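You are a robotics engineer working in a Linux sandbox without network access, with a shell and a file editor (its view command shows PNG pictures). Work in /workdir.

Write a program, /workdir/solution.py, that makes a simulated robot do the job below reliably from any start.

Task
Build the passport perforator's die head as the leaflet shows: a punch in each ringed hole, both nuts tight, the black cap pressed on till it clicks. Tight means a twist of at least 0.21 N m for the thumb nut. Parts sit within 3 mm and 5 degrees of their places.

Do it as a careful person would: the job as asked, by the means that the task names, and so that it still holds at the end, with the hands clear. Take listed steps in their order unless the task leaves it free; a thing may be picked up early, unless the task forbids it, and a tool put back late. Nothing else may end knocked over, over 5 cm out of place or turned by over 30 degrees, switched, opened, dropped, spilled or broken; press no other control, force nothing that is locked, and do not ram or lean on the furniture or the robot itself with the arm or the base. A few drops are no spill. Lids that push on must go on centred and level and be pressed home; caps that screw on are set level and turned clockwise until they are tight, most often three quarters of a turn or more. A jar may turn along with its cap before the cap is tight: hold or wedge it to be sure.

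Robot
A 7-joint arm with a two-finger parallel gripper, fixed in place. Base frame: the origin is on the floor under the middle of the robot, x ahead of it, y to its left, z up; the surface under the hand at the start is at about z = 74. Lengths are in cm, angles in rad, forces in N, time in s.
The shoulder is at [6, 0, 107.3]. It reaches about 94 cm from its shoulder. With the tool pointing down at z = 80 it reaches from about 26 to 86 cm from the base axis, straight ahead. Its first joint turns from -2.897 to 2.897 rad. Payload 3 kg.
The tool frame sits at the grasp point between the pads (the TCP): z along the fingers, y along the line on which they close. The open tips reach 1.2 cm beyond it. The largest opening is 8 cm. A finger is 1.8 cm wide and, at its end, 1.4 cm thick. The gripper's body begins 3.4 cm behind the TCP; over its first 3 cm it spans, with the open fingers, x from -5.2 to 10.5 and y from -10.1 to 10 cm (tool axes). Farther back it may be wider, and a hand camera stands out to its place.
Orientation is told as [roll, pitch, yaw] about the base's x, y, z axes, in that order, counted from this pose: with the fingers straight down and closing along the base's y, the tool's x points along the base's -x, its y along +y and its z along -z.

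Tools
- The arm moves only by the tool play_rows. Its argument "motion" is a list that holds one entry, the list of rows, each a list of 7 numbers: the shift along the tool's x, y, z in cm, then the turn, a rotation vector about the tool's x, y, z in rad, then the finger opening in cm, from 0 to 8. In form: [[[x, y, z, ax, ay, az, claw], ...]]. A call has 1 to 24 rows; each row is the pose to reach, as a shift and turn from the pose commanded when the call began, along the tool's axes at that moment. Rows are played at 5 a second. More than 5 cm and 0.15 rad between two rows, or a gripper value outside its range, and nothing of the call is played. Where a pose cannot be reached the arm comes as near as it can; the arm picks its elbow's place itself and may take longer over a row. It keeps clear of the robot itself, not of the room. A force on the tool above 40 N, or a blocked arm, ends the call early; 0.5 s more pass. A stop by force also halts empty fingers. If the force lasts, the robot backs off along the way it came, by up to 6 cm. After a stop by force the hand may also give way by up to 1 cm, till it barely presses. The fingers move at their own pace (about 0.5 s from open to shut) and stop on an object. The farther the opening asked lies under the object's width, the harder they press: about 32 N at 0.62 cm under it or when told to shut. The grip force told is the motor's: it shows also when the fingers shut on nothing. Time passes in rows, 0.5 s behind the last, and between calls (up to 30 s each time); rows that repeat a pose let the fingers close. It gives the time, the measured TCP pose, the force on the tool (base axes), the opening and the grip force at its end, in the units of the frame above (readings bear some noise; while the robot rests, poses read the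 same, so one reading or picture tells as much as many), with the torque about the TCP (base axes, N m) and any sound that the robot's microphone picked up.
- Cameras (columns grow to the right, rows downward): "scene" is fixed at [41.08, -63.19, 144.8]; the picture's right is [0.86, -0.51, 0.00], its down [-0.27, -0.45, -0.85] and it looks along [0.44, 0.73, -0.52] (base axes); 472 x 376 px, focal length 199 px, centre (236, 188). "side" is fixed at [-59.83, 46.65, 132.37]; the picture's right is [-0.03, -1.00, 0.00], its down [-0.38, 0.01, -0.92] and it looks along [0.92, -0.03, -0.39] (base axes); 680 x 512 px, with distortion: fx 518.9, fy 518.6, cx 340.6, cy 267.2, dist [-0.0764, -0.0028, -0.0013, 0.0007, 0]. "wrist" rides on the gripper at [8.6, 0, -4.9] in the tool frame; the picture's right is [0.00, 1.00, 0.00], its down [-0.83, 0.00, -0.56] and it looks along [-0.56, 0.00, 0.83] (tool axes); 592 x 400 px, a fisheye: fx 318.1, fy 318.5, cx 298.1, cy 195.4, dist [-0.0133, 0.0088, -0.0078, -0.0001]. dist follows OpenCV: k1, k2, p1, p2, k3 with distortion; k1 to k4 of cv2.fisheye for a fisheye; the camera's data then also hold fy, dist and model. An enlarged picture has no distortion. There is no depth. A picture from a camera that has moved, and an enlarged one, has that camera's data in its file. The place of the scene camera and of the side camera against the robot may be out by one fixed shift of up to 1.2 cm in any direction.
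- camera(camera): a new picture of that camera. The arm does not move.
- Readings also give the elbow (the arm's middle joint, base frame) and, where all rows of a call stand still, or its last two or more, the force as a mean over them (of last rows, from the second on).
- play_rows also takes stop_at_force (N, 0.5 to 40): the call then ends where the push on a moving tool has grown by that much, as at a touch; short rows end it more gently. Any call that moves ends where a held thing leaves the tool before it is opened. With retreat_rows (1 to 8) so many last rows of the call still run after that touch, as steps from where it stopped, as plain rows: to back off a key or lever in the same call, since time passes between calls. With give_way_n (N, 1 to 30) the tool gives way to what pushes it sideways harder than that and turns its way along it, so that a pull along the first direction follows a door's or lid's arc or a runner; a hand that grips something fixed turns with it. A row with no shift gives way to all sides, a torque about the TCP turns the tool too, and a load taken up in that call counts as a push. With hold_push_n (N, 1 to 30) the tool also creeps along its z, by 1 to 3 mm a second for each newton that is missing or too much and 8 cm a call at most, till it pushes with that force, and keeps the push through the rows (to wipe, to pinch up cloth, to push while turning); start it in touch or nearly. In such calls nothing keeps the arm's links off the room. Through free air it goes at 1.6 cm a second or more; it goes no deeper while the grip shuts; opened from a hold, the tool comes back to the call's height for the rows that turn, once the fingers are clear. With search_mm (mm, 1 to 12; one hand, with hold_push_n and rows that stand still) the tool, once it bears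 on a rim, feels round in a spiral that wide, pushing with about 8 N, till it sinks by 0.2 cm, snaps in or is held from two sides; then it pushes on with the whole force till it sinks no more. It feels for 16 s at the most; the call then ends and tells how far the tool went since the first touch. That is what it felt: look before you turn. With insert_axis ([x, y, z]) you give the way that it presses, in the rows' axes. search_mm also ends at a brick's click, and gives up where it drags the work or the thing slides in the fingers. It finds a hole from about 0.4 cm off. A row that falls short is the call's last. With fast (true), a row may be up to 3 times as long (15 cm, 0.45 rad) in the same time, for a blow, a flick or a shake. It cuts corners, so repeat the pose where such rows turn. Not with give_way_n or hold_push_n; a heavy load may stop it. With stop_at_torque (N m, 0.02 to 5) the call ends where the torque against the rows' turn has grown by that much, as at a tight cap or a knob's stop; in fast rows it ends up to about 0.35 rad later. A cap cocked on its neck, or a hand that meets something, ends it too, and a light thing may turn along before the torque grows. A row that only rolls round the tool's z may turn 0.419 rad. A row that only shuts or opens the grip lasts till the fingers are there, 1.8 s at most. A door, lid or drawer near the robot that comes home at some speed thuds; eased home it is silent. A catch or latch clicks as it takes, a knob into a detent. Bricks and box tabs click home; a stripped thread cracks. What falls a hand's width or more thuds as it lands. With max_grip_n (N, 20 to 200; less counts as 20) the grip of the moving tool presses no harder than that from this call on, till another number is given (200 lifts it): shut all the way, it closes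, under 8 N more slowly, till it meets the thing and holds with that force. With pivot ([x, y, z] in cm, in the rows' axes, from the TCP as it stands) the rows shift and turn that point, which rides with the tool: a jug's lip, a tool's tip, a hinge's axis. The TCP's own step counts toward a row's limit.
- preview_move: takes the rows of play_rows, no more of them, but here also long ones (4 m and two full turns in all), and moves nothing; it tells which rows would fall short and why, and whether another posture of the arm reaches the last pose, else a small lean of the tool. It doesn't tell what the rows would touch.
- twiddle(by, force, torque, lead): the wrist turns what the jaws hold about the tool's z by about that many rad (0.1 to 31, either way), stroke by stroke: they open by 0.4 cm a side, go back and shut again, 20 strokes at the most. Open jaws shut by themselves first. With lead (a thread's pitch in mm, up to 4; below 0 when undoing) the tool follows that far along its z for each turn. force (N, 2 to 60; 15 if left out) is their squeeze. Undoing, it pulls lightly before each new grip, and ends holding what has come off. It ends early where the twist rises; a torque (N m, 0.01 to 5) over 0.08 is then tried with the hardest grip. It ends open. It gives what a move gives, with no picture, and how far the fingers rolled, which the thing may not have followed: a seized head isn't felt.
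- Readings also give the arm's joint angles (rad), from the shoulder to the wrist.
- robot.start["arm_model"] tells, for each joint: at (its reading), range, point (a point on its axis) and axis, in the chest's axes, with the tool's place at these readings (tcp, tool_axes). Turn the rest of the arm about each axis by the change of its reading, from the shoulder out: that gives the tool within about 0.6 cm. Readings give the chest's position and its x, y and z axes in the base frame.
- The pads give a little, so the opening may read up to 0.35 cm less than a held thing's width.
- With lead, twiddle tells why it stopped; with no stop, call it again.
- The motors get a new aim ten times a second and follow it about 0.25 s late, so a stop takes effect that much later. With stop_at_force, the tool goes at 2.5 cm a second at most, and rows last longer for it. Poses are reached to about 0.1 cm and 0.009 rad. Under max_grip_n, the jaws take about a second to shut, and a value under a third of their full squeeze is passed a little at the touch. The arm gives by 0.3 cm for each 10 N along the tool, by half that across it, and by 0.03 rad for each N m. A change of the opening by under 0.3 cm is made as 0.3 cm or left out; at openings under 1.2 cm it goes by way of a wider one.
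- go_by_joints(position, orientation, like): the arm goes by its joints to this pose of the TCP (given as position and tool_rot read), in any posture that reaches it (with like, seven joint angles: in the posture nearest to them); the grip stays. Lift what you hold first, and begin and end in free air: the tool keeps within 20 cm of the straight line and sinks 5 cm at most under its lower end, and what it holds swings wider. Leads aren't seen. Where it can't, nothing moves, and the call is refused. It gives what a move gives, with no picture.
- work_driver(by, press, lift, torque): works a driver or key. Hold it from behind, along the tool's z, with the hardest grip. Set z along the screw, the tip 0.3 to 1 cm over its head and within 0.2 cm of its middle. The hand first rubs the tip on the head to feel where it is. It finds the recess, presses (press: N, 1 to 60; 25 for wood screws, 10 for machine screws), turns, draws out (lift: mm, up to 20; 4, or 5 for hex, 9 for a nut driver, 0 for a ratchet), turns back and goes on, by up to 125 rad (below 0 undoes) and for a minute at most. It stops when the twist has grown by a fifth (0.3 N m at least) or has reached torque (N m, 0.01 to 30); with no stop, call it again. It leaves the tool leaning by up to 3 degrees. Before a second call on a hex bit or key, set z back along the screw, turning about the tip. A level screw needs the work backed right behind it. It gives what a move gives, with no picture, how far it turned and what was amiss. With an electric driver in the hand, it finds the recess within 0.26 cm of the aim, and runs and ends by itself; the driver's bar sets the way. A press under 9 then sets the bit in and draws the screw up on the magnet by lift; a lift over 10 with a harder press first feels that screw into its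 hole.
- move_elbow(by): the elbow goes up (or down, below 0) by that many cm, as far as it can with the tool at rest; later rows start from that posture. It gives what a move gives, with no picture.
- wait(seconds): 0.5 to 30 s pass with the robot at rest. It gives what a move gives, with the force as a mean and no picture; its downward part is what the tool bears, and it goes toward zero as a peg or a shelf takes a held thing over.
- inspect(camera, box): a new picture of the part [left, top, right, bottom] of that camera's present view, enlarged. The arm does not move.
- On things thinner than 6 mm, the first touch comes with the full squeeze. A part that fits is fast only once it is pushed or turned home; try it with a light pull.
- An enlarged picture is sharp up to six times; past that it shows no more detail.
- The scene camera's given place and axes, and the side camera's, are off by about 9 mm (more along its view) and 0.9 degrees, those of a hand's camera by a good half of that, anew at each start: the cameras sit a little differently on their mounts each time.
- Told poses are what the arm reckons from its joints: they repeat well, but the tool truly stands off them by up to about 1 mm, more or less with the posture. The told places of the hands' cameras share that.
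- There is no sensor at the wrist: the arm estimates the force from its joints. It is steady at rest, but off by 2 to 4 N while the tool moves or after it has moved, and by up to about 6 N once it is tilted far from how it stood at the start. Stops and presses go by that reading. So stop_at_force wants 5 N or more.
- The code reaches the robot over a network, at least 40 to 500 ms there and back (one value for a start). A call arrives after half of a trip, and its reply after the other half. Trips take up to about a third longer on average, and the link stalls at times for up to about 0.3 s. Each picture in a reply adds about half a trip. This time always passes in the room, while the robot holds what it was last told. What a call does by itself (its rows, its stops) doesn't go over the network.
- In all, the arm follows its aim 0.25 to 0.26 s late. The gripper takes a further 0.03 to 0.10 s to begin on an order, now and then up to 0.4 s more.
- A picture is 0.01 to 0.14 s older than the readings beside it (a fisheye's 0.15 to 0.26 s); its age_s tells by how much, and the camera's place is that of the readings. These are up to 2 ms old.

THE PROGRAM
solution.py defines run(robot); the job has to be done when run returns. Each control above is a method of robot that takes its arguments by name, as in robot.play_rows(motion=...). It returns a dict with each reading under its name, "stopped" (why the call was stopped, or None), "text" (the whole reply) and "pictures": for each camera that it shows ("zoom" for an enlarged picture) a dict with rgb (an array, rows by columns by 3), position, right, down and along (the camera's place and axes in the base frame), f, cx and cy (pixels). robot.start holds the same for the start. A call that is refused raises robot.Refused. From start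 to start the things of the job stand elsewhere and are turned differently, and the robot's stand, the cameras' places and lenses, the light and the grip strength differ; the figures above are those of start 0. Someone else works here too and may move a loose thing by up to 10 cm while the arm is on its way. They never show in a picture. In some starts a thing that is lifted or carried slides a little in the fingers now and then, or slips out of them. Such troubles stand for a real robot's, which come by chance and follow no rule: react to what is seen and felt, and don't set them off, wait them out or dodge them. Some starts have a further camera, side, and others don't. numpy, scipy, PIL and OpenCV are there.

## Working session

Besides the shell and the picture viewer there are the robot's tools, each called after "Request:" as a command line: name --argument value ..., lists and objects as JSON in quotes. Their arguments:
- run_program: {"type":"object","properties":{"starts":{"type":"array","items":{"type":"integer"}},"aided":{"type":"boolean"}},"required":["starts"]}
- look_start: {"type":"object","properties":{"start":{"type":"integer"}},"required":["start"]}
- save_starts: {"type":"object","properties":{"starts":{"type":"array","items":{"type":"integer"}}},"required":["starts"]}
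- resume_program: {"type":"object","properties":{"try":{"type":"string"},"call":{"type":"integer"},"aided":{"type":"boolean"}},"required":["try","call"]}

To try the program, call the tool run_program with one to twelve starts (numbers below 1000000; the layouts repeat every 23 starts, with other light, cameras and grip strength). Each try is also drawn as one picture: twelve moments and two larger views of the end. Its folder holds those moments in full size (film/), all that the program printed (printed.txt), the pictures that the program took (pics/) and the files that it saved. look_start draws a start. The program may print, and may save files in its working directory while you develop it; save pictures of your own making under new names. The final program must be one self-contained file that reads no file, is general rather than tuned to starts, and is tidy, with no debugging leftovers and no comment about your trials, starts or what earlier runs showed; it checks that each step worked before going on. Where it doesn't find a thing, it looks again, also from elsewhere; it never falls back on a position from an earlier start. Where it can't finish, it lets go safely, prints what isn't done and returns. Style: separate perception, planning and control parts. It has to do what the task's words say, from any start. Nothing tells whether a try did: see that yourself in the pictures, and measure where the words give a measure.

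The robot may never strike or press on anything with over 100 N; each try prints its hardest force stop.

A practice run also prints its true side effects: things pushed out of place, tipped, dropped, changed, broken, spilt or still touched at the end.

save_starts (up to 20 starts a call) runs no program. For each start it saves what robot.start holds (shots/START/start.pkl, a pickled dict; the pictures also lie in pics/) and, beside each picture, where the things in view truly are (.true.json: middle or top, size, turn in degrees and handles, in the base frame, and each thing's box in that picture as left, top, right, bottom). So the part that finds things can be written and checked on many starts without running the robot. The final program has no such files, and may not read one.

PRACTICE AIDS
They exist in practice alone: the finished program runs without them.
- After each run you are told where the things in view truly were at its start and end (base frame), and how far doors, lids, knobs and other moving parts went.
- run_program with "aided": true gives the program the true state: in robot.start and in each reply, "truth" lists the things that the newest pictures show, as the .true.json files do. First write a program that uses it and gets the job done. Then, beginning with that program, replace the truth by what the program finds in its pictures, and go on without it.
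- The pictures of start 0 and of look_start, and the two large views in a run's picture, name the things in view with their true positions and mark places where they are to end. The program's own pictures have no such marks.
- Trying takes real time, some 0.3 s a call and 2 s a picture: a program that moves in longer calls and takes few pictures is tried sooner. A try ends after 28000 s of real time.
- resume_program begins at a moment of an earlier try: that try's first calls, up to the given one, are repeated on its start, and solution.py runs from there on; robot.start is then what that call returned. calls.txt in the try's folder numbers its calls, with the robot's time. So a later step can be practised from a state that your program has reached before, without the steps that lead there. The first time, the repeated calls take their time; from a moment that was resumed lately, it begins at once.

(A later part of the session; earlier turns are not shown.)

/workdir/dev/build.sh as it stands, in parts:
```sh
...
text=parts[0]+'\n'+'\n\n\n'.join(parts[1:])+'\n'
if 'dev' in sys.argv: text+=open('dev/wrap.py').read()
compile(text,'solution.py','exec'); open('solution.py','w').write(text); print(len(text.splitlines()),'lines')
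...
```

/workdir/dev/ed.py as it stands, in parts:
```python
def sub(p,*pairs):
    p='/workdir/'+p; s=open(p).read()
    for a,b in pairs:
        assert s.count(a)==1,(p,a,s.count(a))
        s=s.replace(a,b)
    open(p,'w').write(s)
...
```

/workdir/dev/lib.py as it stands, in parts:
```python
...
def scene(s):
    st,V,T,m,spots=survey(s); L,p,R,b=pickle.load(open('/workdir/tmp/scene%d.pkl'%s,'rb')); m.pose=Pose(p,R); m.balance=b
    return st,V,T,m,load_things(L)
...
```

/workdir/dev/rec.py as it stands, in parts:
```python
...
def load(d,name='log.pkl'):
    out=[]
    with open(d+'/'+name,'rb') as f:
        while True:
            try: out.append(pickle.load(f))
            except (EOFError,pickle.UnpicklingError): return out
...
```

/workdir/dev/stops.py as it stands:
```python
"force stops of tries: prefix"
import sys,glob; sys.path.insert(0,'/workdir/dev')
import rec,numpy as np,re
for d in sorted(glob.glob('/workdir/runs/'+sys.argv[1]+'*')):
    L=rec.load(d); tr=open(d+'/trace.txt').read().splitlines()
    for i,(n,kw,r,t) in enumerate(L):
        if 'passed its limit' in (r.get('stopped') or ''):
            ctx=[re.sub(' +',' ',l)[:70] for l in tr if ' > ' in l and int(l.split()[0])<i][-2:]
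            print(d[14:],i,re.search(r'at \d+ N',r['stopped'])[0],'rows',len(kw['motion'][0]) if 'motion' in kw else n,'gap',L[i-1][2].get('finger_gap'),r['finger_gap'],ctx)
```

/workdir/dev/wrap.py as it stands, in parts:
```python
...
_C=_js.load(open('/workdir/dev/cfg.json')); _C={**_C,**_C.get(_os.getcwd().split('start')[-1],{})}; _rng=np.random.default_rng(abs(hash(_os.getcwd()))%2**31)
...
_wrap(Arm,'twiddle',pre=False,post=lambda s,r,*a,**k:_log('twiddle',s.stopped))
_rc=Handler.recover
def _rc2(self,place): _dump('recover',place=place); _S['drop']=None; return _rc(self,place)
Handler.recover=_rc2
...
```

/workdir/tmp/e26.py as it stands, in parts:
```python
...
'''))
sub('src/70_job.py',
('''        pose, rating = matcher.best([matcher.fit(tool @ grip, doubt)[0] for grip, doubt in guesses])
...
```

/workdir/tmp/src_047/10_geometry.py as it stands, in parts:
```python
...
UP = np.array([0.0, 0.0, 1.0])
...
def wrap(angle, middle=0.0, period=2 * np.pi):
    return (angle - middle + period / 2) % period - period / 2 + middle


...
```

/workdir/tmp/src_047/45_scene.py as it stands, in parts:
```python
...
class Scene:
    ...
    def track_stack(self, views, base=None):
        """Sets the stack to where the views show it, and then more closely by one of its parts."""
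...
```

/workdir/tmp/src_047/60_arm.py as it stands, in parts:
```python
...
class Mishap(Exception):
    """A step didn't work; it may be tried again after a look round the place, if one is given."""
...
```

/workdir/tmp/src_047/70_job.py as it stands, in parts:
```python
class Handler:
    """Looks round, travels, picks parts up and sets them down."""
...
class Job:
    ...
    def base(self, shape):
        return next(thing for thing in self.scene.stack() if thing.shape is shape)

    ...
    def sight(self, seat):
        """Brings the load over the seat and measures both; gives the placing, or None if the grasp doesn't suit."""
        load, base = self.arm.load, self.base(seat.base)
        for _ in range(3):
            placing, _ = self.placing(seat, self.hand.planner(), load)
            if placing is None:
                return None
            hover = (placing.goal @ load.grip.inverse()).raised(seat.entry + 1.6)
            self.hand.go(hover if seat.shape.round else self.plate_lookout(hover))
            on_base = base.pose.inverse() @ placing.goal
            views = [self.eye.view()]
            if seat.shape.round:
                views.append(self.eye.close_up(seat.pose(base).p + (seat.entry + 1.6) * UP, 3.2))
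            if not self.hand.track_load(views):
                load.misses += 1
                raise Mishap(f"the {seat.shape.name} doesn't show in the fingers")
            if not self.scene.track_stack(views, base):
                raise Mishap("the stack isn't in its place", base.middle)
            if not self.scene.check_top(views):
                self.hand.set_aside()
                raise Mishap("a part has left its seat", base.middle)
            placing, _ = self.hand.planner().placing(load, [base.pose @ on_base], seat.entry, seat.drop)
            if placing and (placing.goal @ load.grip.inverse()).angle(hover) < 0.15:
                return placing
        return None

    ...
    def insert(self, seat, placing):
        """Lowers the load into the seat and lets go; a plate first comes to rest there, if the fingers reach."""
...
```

View /workdir/tmp/a.png

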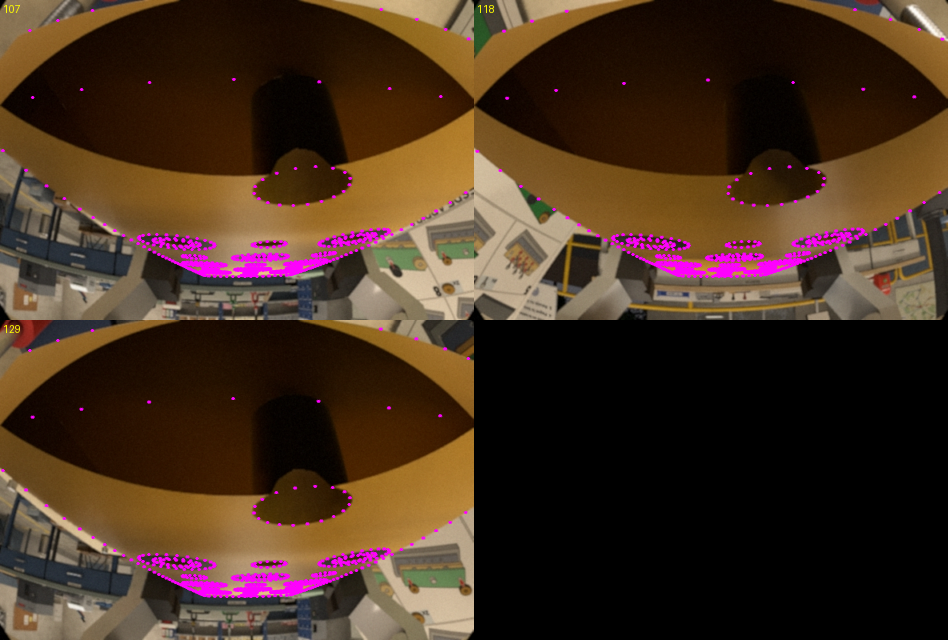

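```bash
cd /workdir && cat src/30_views.py | sed -n 30,111p; grep -h "fit stack" runs/04[1367]*/trace.txt | awk '{print $5}' | sort -n | awk '{a[int($1*10)]++} END{for(k=0;k<10;k++) printf "%d:%d ",k,a[k]}'
```

```text
        radius = np.hypot(side[..., :1], side[..., 1:]) + 1e-9
        angle = np.minimum(np.arctan2(radius, depth), 1.4)
        bent = angle * np.polyval([*self.fisheye[::-1], 1], angle * angle)
        return side * (bent / radius) * self.focal + self.centre

    def rays(self, pixels):
        flat = (pixels - self.centre) / self.focal
        if self.fisheye is not None:
            flat = cv2.fisheye.undistortPoints(flat[None], np.eye(3), self.fisheye)[0]
        return unit(np.c_[flat, np.ones(len(flat))])

    def covers(self, pixels, border=3):
        return ((pixels >= border) & (pixels < self.size - 1 - border)).all(-1)


class Outlook:
    """What the wrist camera can see from a pose of the hand, past the fingers and their load."""

    def __init__(self, tool, gap, mount, load=None):
        self.tool, self.gap, self.mount, self.lens = tool, gap, mount, mount.lens
        self.screens = finger_boxes(gap) + HAND_BOXES[:1]
        self.carried = [Thing(load.thing.shape, tool @ load.grip)] if load else []

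    @property
    def camera(self):
        return self.tool @ self.mount.pose

    def pixels(self, points):
        return self.lens.pixels(self.camera.inverse()(points))

    def shows(self, points):
        """Which points are in the picture and not behind the hand or its load."""
        local = self.tool.inverse()(points)
        hidden = [box.blocks(local, self.mount.pose.p - local, -0.03) for box in self.screens]
        hidden += [thing.hides(points, self.camera.p, 0.08) for thing in self.carried]
        return self.lens.covers(self.pixels(points)) & ~np.any(hidden, axis=0) & (points[:, 2] > TABLE - 0.6)


class View(Outlook):
    """An outlook with its picture."""

    def __init__(self, picture, *outlook):
        super().__init__(*outlook)
        self.rgb = np.ascontiguousarray(picture["rgb"])
        self.lens = Lens(picture)

    def but(self, **changes):
        """A copy with some of the attributes changed."""
        view = copy.copy(self)
        vars(view).update(changes)
        return view

    def cover(self, clouds):
        """A mask of the pixels that convex bodies cover, each given by points."""
        mask = np.zeros(self.rgb.shape[:2], np.uint8)
        for local in map(self.camera.inverse(), clouds):
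            ahead = local[unit(local)[:, 2] > 0.3]
            if len(ahead):
                hull = cv2.convexHull((ahead[:, :2] / ahead[:, 2:]).astype(np.float32), returnPoints=False)
                corners = unit(ahead[hull[:, 0]])
                rim = np.linspace(corners, np.roll(corners, -1, axis=0), 10, axis=1).reshape(-1, 3)
                cv2.fillPoly(mask, [np.rint(self.lens.pixels(rim)).astype(np.int32)], 1)
        return mask

    def uncovered(self, things=()):
        """A mask of the pixels that neither the hand nor the things cover."""
        fingers = [self.tool(box.grown(0.25).surface(0.5)) for box in finger_boxes(self.gap)]
        return 1 - self.cover(fingers + [thing.cloud() for thing in [*things, *self.carried]])

    def without(self, things, table):
        """A copy of the view in which all that the things, the table or the room account for has the table's colour."""
        colours = self.rgb * self.mount.balance
        known = np.maximum(TABLE_PAINT(colours), 1 - cv2.erode(self.cover([table.cloud]), np.ones((15, 15), np.uint8)))
        solids = [(thing, solid) for thing in things for solid in thing.shape.solids]
        for thing, solid in sorted(solids, key=lambda pair: pair[0].pose(pair[1].surface(2.0))[:, 2].max()):
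            paint, margin = thing.shape.paint, 0.35 if thing.shape is LEAFLET else 0.2
            inside, near = (self.cover([thing.pose(solid.grown(grow).surface(1.0))]) > 0 for grow in (-0.15, margin))
            known[inside] = 0
            suits = np.maximum(paint(colours[near] * 0.8), paint(colours[near] * 1.8)) if paint else 1
            known[near] = np.maximum(known[near], suits)
        blended = self.rgb + (TABLE_COLOUR - colours) / self.mount.balance * known[..., None]
        return self.but(rgb=np.clip(blended, 0, 255).astype(np.uint8))
0:2 1:0 2:0 3:0 4:7 5:218 6:702 7:636 8:106 9:0 
```

```bash
cd /workdir && python - <<'E'
import sys; sys.path.insert(0,'dev')
from ed import *
sub('src/70_job.py',("""            if not self.scene.track_stack(views, base):
                raise Mishap("the stack isn't in its place", base.middle)
""","""            if not self.scene.track_stack(views, base):
                load.misses += 1
                raise Mishap("the stack doesn't show in its place", base.middle)
"""))
sub('dev/wrap.py',("_rc=Handler.recover\n","""if _C.get('spun'):
    _tg=touching
    def touching(spot,axes): return _tg(spot+(abs(axes[2,1])<_C['spun'])*99*UP,axes)
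_rc=Handler.recover
"""))
E
grep -n "misses" src/*.py | cut -c1-170; dev/build.sh dev; echo '{"plant":{"1":"far0"},"stop":2,"spun":0.3,"3":{"plant":{"1":"far01.2"},"spun":0.45},"7":{"plant":{"1":"far00.7"},"spun":0.2},"15":{"plant":{"1":"far0-1.3"},"spun":0.4},"5":{"plant":{},"stop":5}}' > dev/cfg.json
```

```text
src/35_fit.py:82:        misses = ((self.pixels - edges) * self.across).sum(1)
src/35_fit.py:83:        rows = np.c_[push, np.cross(self.points @ self.pose.R.T, push), -pull, np.cross(pull, local), misses]
src/35_fit.py:87:def robust_step(slopes, misses, start):
src/35_fit.py:88:    """The step that shrinks most misses and keeps start + step small."""
src/35_fit.py:91:        weights = 0.25 / (1 + (misses + slopes @ step) ** 2)
src/35_fit.py:93:        step = -np.linalg.solve(weighted @ slopes + np.eye(len(start)), weighted @ misses + start)
src/55_plan.py:22:    """A part in the hand; the grip is its pose in the tool's frame, and misses count how often it didn't go home."""
src/55_plan.py:26:    misses: int = 0
src/70_job.py:425:        part, placing = self.arm.load.thing, self.arm.load.misses < 2 and self.sight(seat)
src/70_job.py:446:                load.misses += 1
src/70_job.py:449:                load.misses += 1
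src/70_job.py:481:        self.arm.load.misses += 1
2691 lines
```

Request:
run_program --starts '[3,7,15,20,5]' --aided true

```text
start 3: the program ran to its end; ended at 385 s after 170 calls; force stops 0; side effects: none; picture: runs/048_start3/film.png
truly, at the start (base frame, cm): die shoe middle [39.7, 35.7, 78.5], turned -116.0 degrees; die plate middle [20.0, 58.4, 75.6], turned -32.0 degrees; punch holder middle [34.4, 48.5, 74.5], turned 56.0 degrees; backing plate middle [27.4, 77.7, 76.2], turned -10.0 degrees; die punch middle [59.4, 45.1, 75.9], turned -123.0 degrees; die punch middle [73.0, 21.9, 75.9], turned 26.0 degrees; die punch middle [80.8, 40.7, 75.9], turned -146.0 degrees; die punch middle [68.8, 18.0, 75.9], turned -40.0 degrees; die punch middle [51.3, 32.6, 75.9], turned -120.0 degrees; die punch middle [67.8, 39.9, 75.9], turned -148.0 degrees; die punch middle [58.1, 21.6, 75.9], turned -96.0 degrees; die punch middle [49.9, 28.0, 75.9], turned -129.0 degrees; urethane spring middle [44.5, 56.9, 75.2], turned -161.0 degrees; urethane spring middle [60.7, 13.2, 75.2], turned 138.0 degrees; thumb nut middle [50.4, 22.1, 74.7], turned 147.0 degrees; thumb nut middle [54.6, 43.8, 74.7], turned -95.0 degrees
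truly, at the end (base frame, cm): die shoe middle [39.7, 35.7, 78.5], turned -116.0 degrees; die plate middle [40.5, 75.1, 74.3], turned -121.0 degrees; punch holder middle [34.4, 48.5, 74.5], turned 56.0 degrees; backing plate middle [26.9, 78.2, 76.2], turned -8.0 degrees; die punch middle [59.4, 45.1, 75.9], turned -123.0 degrees; die punch middle [73.0, 21.9, 75.9], turned 26.0 degrees; die punch middle [80.8, 40.7, 75.9], turned -146.0 degrees; die punch middle [51.3, 32.6, 75.9], turned -120.0 degrees; die punch middle [67.8, 39.9, 75.9], turned -148.0 degrees; die punch middle [58.1, 21.6, 75.9], turned -96.0 degrees; die punch middle [49.9, 28.0, 75.9], turned -129.0 degrees; urethane spring middle [44.5, 56.9, 75.2], turned -161.0 degrees; urethane spring middle [60.7, 13.2, 75.2], turned 138.0 degrees; thumb nut middle [50.4, 22.1, 74.7], turned 147.0 degrees; thumb nut middle [54.6, 43.8, 74.7], turned -95.0 degrees; strike cap middle [80.2, 16.9, 74.9], turned -85.0 degrees
Stopped: the die plate can't be grasped. Not done: seat a die plate (1x), seat a spring (2x), seat a punch holder (1x), seat a punch (8x), seat a backing plate (1x), seat a thumb nut (2x), run down a thumb nut (2x), tighten a thumb nut (2x), seat a cap (1x), press the cap home (1x).
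calls 170 sim 385 real 511 cpu 87 drops 0 MB 215

start 7: the program ran to its end; ended at 277 s after 111 calls; force stops 0; side effects: none; picture: runs/048_start7/film.png
truly, at the start (base frame, cm): die shoe middle [47.9, 28.8, 78.5], turned 65.0 degrees; die plate middle [24.4, 46.7, 75.6], turned 107.0 degrees; punch holder middle [31.8, 56.8, 75.9], turned -72.0 degrees; backing plate middle [40.5, 54.5, 76.2], turned -72.0 degrees; die punch middle [81.8, 16.0, 75.9], turned 100.0 degrees; die punch middle [53.0, 46.5, 75.9], turned 36.0 degrees; die punch middle [75.6, -2.0, 75.9], turned 98.0 degrees; die punch middle [57.8, 51.0, 75.9], turned -77.0 degrees; die punch middle [50.4, 18.0, 75.9], turned 77.0 degrees; die punch middle [60.2, 34.4, 75.9], turned 153.0 degrees; die punch middle [90.9, 18.7, 75.9], turned 136.0 degrees; die punch middle [64.4, 35.3, 75.9], turned 177.0 degrees; urethane spring middle [64.0, 3.8, 75.2], turned -155.0 degrees; urethane spring middle [57.4, 21.2, 75.2], turned -114.0 degrees; thumb nut middle [56.8, 10.7, 74.7], turned 12.0 degrees; thumb nut middle [83.0, 0.8, 74.7], turned 100.0 degrees
truly, at the end (base frame, cm): die shoe middle [47.9, 28.8, 78.5], turned 65.0 degrees; die plate middle [47.8, 28.8, 76.1], turned 65.0 degrees; punch holder middle [32.3, 59.9, 75.9], turned -77.0 degrees; backing plate middle [40.5, 54.5, 76.2], turned -72.0 degrees; die punch middle [81.8, 16.0, 75.9], turned 100.0 degrees; die punch middle [53.0, 46.5, 75.9], turned 36.0 degrees; die punch middle [75.6, -2.0, 75.9], turned 98.0 degrees; die punch middle [57.8, 51.0, 75.9], turned -77.0 degrees; die punch middle [50.4, 18.0, 75.9], turned 77.0 degrees; die punch middle [60.2, 34.4, 75.9], turned 153.0 degrees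; die punch middle [90.9, 18.7, 75.9], turned 136.0 degrees; die punch middle [64.4, 35.3, 75.9], turned 177.0 degrees; urethane spring middle [64.0, 3.8, 75.2], turned -155.0 degrees; urethane spring middle [57.4, 21.2, 75.2], turned -114.0 degrees; thumb nut middle [56.8, 10.7, 74.7], turned 12.0 degrees; thumb nut middle [83.0, 0.8, 74.7], turned 100.0 degrees
Stopped: dev stop. Not done: seat a spring (2x), seat a punch holder (1x), seat a punch (8x), seat a backing plate (1x), seat a thumb nut (2x), run down a thumb nut (2x), tighten a thumb nut (2x), seat a cap (1x), press the cap home (1x).
calls 111 sim 277 real 412 cpu 67 drops 0 MB 219

start 15: the program ran to its end; ended at 247 s after 116 calls; force stops 0; side effects: none; picture: runs/048_start15/film.png
truly, at the start (base frame, cm): die shoe middle [47.4, 35.0, 78.5], turned -54.0 degrees; die plate middle [19.9, 42.0, 74.3], turned 111.0 degrees; punch holder middle [39.1, 24.8, 74.5], turned 144.0 degrees; backing plate middle [35.9, 67.6, 76.1], turned -167.0 degrees; die punch middle [72.0, 5.7, 75.9], turned 37.0 degrees; die punch middle [64.7, 1.8, 75.9], turned 112.0 degrees; die punch middle [57.6, 22.5, 75.9], turned 62.0 degrees; die punch middle [68.0, 9.6, 75.9], turned -99.0 degrees; die punch middle [52.2, 17.8, 75.9], turned 78.0 degrees; die punch middle [56.1, 38.1, 75.9], turned -79.0 degrees; die punch middle [64.4, 23.1, 75.9], turned -114.0 degrees; die punch middle [80.8, 3.5, 75.9], turned 90.0 degrees; urethane spring middle [57.5, 15.2, 75.2], turned 9.0 degrees; urethane spring middle [51.6, 8.5, 75.2], turned 87.0 degrees; thumb nut middle [80.9, -11.3, 74.7], turned 66.0 degrees; thumb nut middle [45.0, 13.4, 74.7], turned 33.0 degrees
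truly, at the end (base frame, cm): die shoe middle [47.4, 35.0, 78.5], turned -54.0 degrees; die plate middle [47.5, 35.0, 76.1], turned -54.0 degrees; punch holder middle [39.1, 24.8, 74.5], turned 144.0 degrees; backing plate middle [36.0, 67.8, 76.1], turned -167.0 degrees; die punch middle [72.0, 5.7, 75.9], turned 37.0 degrees; die punch middle [64.7, 1.8, 75.9], turned 112.0 degrees; die punch middle [57.6, 22.5, 75.9], turned 62.0 degrees; die punch middle [68.0, 9.6, 75.9], turned -99.0 degrees; die punch middle [52.2, 17.8, 75.9], turned 78.0 degrees; die punch middle [56.1, 38.1, 75.9], turned -79.0 degrees; die punch middle [64.4, 23.1, 75.9], turned -114.0 degrees; die punch middle [80.8, 3.5, 75.9], turned 90.0 degrees; urethane spring middle [57.5, 15.2, 75.2], turned 9.0 degrees; urethane spring middle [51.6, 8.5, 75.2], turned 87.0 degrees; thumb nut middle [80.9, -11.3, 74.7], turned 66.0 degrees; thumb nut middle [45.0, 13.4, 74.7], turned 33.0 degrees
Stopped: dev stop. Not done: seat a spring (2x), seat a punch holder (1x), seat a punch (8x), seat a backing plate (1x), seat a thumb nut (2x), run down a thumb nut (2x), tighten a thumb nut (2x), seat a cap (1x), press the cap home (1x).
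calls 116 sim 247 real 401 cpu 67 drops 0 MB 209

start 20: the program ran to its end; ended at 238 s after 104 calls; force stops 1, the hardest at 40 N; side effects: none; picture: runs/048_start20/film.png
truly, at the start (base frame, cm): die shoe middle [47.9, 44.0, 78.5], turned 143.0 degrees; die plate middle [23.9, 37.4, 74.3], turned -33.0 degrees; punch holder middle [33.2, 57.1, 75.9], turned -11.0 degrees; backing plate middle [44.7, 31.1, 74.8], turned 140.0 degrees; die punch middle [35.6, 20.4, 75.9], turned 54.0 degrees; die punch middle [80.7, 16.7, 75.9], turned -169.0 degrees; die punch middle [48.4, 18.3, 75.9], turned 118.0 degrees; die punch middle [60.6, 6.9, 75.9], turned 75.0 degrees; die punch middle [62.4, 12.6, 75.9], turned -137.0 degrees; die punch middle [65.4, 33.8, 75.9], turned 174.0 degrees; die punch middle [64.4, 8.3, 75.9], turned -88.0 degrees; die punch middle [73.3, 9.7, 75.9], turned -131.0 degrees; urethane spring middle [39.3, 22.4, 75.2], turned -23.0 degrees; urethane spring middle [53.6, 6.2, 75.2], turned 103.0 degrees; thumb nut middle [53.5, 22.6, 74.7], turned -59.0 degrees; thumb nut middle [92.4, 14.4, 74.7], turned 136.0 degrees
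truly, at the end (base frame, cm): die shoe middle [47.9, 44.0, 78.5], turned 143.0 degrees; die plate middle [47.9, 44.1, 76.1], turned -36.0 degrees; punch holder middle [33.2, 57.1, 75.9], turned -11.0 degrees; backing plate middle [44.7, 31.1, 74.8], turned 140.0 degrees; die punch middle [35.6, 20.4, 75.9], turned 54.0 degrees; die punch middle [78.5, 16.9, 74.5], turned 8.0 degrees; die punch middle [48.4, 18.3, 75.9], turned 118.0 degrees; die punch middle [60.6, 6.9, 75.9], turned 75.0 degrees; die punch middle [62.4, 12.6, 75.9], turned -137.0 degrees; die punch middle [65.4, 33.8, 75.9], turned 174.0 degrees; die punch middle [64.4, 8.3, 75.9], turned -88.0 degrees; die punch middle [73.3, 9.7, 75.9], turned -131.0 degrees; urethane spring middle [39.3, 22.4, 75.2], turned -23.0 degrees; urethane spring middle [53.6, 6.2, 75.2], turned 103.0 degrees; thumb nut middle [53.5, 22.6, 74.7], turned -59.0 degrees; thumb nut middle [92.4, 14.4, 74.7], turned 136.0 degrees
Stopped: dev stop. Not done: seat a spring (2x), seat a punch holder (1x), seat a punch (8x), seat a backing plate (1x), seat a thumb nut (2x), run down a thumb nut (2x), tighten a thumb nut (2x), seat a cap (1x), press the cap home (1x).
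calls 104 sim 238 real 387 cpu 74 drops 0 MB 206

start 5: the program ran to its end; ended at 236 s after 117 calls; force stops 0; side effects: none; picture: runs/048_start5/film.png
truly, at the start (base frame, cm): die shoe middle [57.0, 34.5, 78.5], turned -39.0 degrees; die plate middle [27.0, 37.7, 74.3], turned -54.0 degrees; punch holder middle [43.3, 75.6, 74.5], turned 25.0 degrees; backing plate middle [53.5, 55.2, 75.8], turned -44.0 degrees; die punch middle [65.3, 25.3, 75.9], turned -45.0 degrees; die punch middle [43.7, 36.0, 75.9], turned 123.0 degrees; die punch middle [69.1, 34.2, 75.9], turned -99.0 degrees; die punch middle [73.8, -1.9, 75.9], turned -34.0 degrees; die punch middle [53.3, 15.5, 75.9], turned 147.0 degrees; die punch middle [58.9, 19.0, 75.9], turned 171.0 degrees; die punch middle [65.1, 39.8, 75.9], turned 37.0 degrees; die punch middle [49.8, 24.3, 75.9], turned 128.0 degrees; urethane spring middle [55.3, 9.4, 75.2], turned 76.0 degrees; urethane spring middle [83.5, 27.1, 75.2], turned -58.0 degrees; thumb nut middle [65.3, 15.4, 74.7], turned -135.0 degrees; thumb nut middle [75.9, 9.3, 74.7], turned 81.0 degrees
truly, at the end (base frame, cm): die shoe middle [57.0, 34.5, 78.5], turned -39.0 degrees; die plate middle [57.0, 34.6, 76.1], turned -39.0 degrees; punch holder middle [56.9, 34.5, 79.4], turned -39.0 degrees; backing plate middle [53.5, 55.2, 75.8], turned -44.0 degrees; die punch middle [65.3, 25.3, 75.9], turned -45.0 degrees; die punch middle [43.7, 36.0, 75.9], turned 123.0 degrees; die punch middle [69.1, 34.2, 75.9], turned -99.0 degrees; die punch middle [73.8, -1.9, 75.9], turned -34.0 degrees; die punch middle [53.3, 15.5, 75.9], turned 147.0 degrees; die punch middle [58.9, 19.0, 75.9], turned 171.0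 degrees; die punch middle [65.1, 39.8, 75.9], turned 37.0 degrees; die punch middle [49.8, 24.3, 75.9], turned 128.0 degrees; urethane spring middle [51.5, 38.9, 77.6], turned 107.0 degrees; urethane spring middle [62.5, 30.1, 77.6], turned -47.0 degrees; thumb nut middle [65.3, 15.4, 74.7], turned -135.0 degrees; thumb nut middle [75.9, 9.3, 74.7], turned 81.0 degrees
Stopped: dev stop. Not done: seat a punch (8x), seat a backing plate (1x), seat a thumb nut (2x), run down a thumb nut (2x), tighten a thumb nut (2x), seat a cap (1x), press the cap home (1x).
calls 117 sim 236 real 403 cpu 74 drops 0 MB 217
```

```bash
cd /workdir && for s in 3 7 15 20; do echo == $s; grep -E "far spot|wipe|DROP|MISHAP|revised|drag_free|truth|feel e.*stopped" runs/048_start$s/trace.txt | sed -e 's/  */ /g' -e 's/\[ /[/g' | cut -c1-175 | head -16; done; python dev/stops.py 048
```

```text
== 3
 36 40.2 far spot 0.05525511547949393 [37.81 69.04 74. ]/[-0. -0. -2.37]
 41 86.8 feel e [0.04 -0.01 -0.09] stopped in row 16: the force on the tool changed b
 54 126.5 feel e [0.09 -0.04 0.98] stopped in row 5: the force on the tool changed by
 54 126.5 > wipe [5.98 12.99 0. ] 14
 57 140.7 wiped [42.92 80.14 76.03]/[-2. 0.81 0. ] None
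 58 142.2 DROP far
 69 163.0 revised: gone die plate@[37.81 69.04 74. ] | new die plate@[43.04 80.64 73.94] err [0.03 0.04 -0.06] | missing []
 79 187.2 revised: gone | new | missing []
 79 187.2 > drag_free die plate@[43.05 80.62 73.93]
 79 187.2 MISHAP the die plate can't be grasped
 89 207.9 revised: gone | new | missing []
 89 207.9 > drag_free die plate@[43.04 80.62 73.96]
 89 207.9 MISHAP the die plate can't be grasped
 99 227.8 revised: gone | new | missing []
 99 227.8 > drag_free die plate@[43.07 80.62 73.92]
 99 227.8 MISHAP the die plate can't be grasped
== 7
 43 64.2 far spot 0.052813155252830146 [30.39 72. 74. ]/[-0. -0. -2.77]
 59 141.5 feel e [-0.06 0.03 1.87] stopped in row 24: the force on the tool changed b
 59 141.5 > wipe [4.59 13.54 0. ] 14
 62 156.2 wiped [34.3 83.6 75.99]/[-1.89 0.81 0. ] None
 63 157.9 DROP far
 74 179.2 revised: gone die plate@[30.39 72. 74. ] | new die plate@[33.26 79.91 74. ] err [-0.04 0.01 0. ] | missing []
 84 206.5 revised: gone | new | missing []
== 15
 41 42.3 far spot 0.008741727169551952 [32.75 71.13 74. ]/[0. 0. 1.48]
 52 99.3 feel e [0.03 -0.05 2.4 ] stopped in row 15: the force on the tool changed b
 54 101.9 feel e [-0. 0.04 2.06] stopped in row 5: the force on the tool changed by
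 60 119.0 feel e [0.07 -0.05 2.61] stopped in row 20: the force on the tool changed b
 60 119.0 > wipe [5.03 13.39 0. ] 14
 63 133.1 wiped [37.09 82.58 76.19]/[-1.93 0.81 -0. ] None
 64 134.5 DROP far
 75 153.8 revised: gone die plate@[32.75 71.13 74. ] | new die plate@[37.56 84.78 74.03] err [-0.04 0.08 0.03] | missing []
 85 178.6 revised: gone | new | missing []
== 20
 39 42.8 far spot 0.0561312029173593 [80.35 15.7 74. ]/[0. 0. 1.78]
 51 101.8 feel e [0.09 0.15 3.73] stopped in row 10: the force on the tool changed b
 53 104.5 feel e [0.1 0.17 3.69] stopped in row 4: the force on the tool changed by
 58 118.0 feel e [0.01 0.07 3.28] stopped in row 18: the force on the tool changed b
 58 118.0 > wipe [13.99 2.95 0. ] 14
 59 122.8 wiped [81.88 16.02 76.89]/[-2.93 0.77 -0. ] stopped in row 21: the force on the tool passed its limit at 40 N (the readings are from after the stop); the commanded p
 60 124.3 DROP far
 71 143.9 revised: gone punch@[80.8 16.59 74. ] die plate@[80.35 15.7 74. ] | new die plate@[81.7 13.45 74.05] err [0.1 -0.05 0.05] punch@[79.21 18.62 74.3 ]T1.45 err [0.03 -0
 81 175.7 revised: gone cap@[78.88 7.73 74. ] | new cap@[68.74 7.99 74. ] err | missing []
 95 216.1 feel e [0.01 0.03 4.41] stopped in row 14: the force on the tool changed b
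 97 222.6 feel e [-0.01 -0.01 3.9 ] stopped in row 4: the force on the tool changed by
048_start20 59 at 40 N rows 24 gap 0.0 0.0 [' 53 104.5 > release [0. 0. 6.]', ' 58 118.0 > wipe [13.99 2.95 0. ] 14']
```

```bash
cd /workdir; cat dev/cfg.json; echo; cat dev/build.sh; ls src; wc -l src/*; ls runs | tail -15
```

```text
{"plant":{"1":"far0"},"stop":2,"spun":0.3,"3":{"plant":{"1":"far01.2"},"spun":0.45},"7":{"plant":{"1":"far00.7"},"spun":0.2},"15":{"plant":{"1":"far0-1.3"},"spun":0.4},"5":{"plant":{},"stop":5}}

#!/bin/bash
# build.sh [dev]  -> solution.py
cd /workdir
python - "$@" <<'PY'
import glob,sys
parts=[open(f).read().strip('\n') for f in sorted(glob.glob('src/[0-9]*.py'))]
text=parts[0]+'\n'+'\n\n\n'.join(parts[1:])+'\n'
if 'dev' in sys.argv: text+=open('dev/wrap.py').read()
compile(text,'solution.py','exec'); open('solution.py','w').write(text); print(len(text.splitlines()),'lines')
PY
00_head.py
10_geometry.py
20_parts.py
30_views.py
35_fit.py
37_calib.py
40_detect.py
45_scene.py
50_kinematics.py
55_plan.py
60_arm.py
70_job.py
     6 src/00_head.py
   111 src/10_geometry.py
   315 src/20_parts.py
   111 src/30_views.py
   174 src/35_fit.py
    72 src/37_calib.py
   101 src/40_detect.py
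   350 src/45_scene.py
    91 src/50_kinematics.py
   429 src/55_plan.py
   130 src/60_arm.py
   575 src/70_job.py
  2465 total
047_start82
047_start87
047_start90
047_start91
047_start92
047_start93
047_start94
047_start95
047_start96
047_start97
048_start15
048_start20
048_start3
048_start5
048_start7
```

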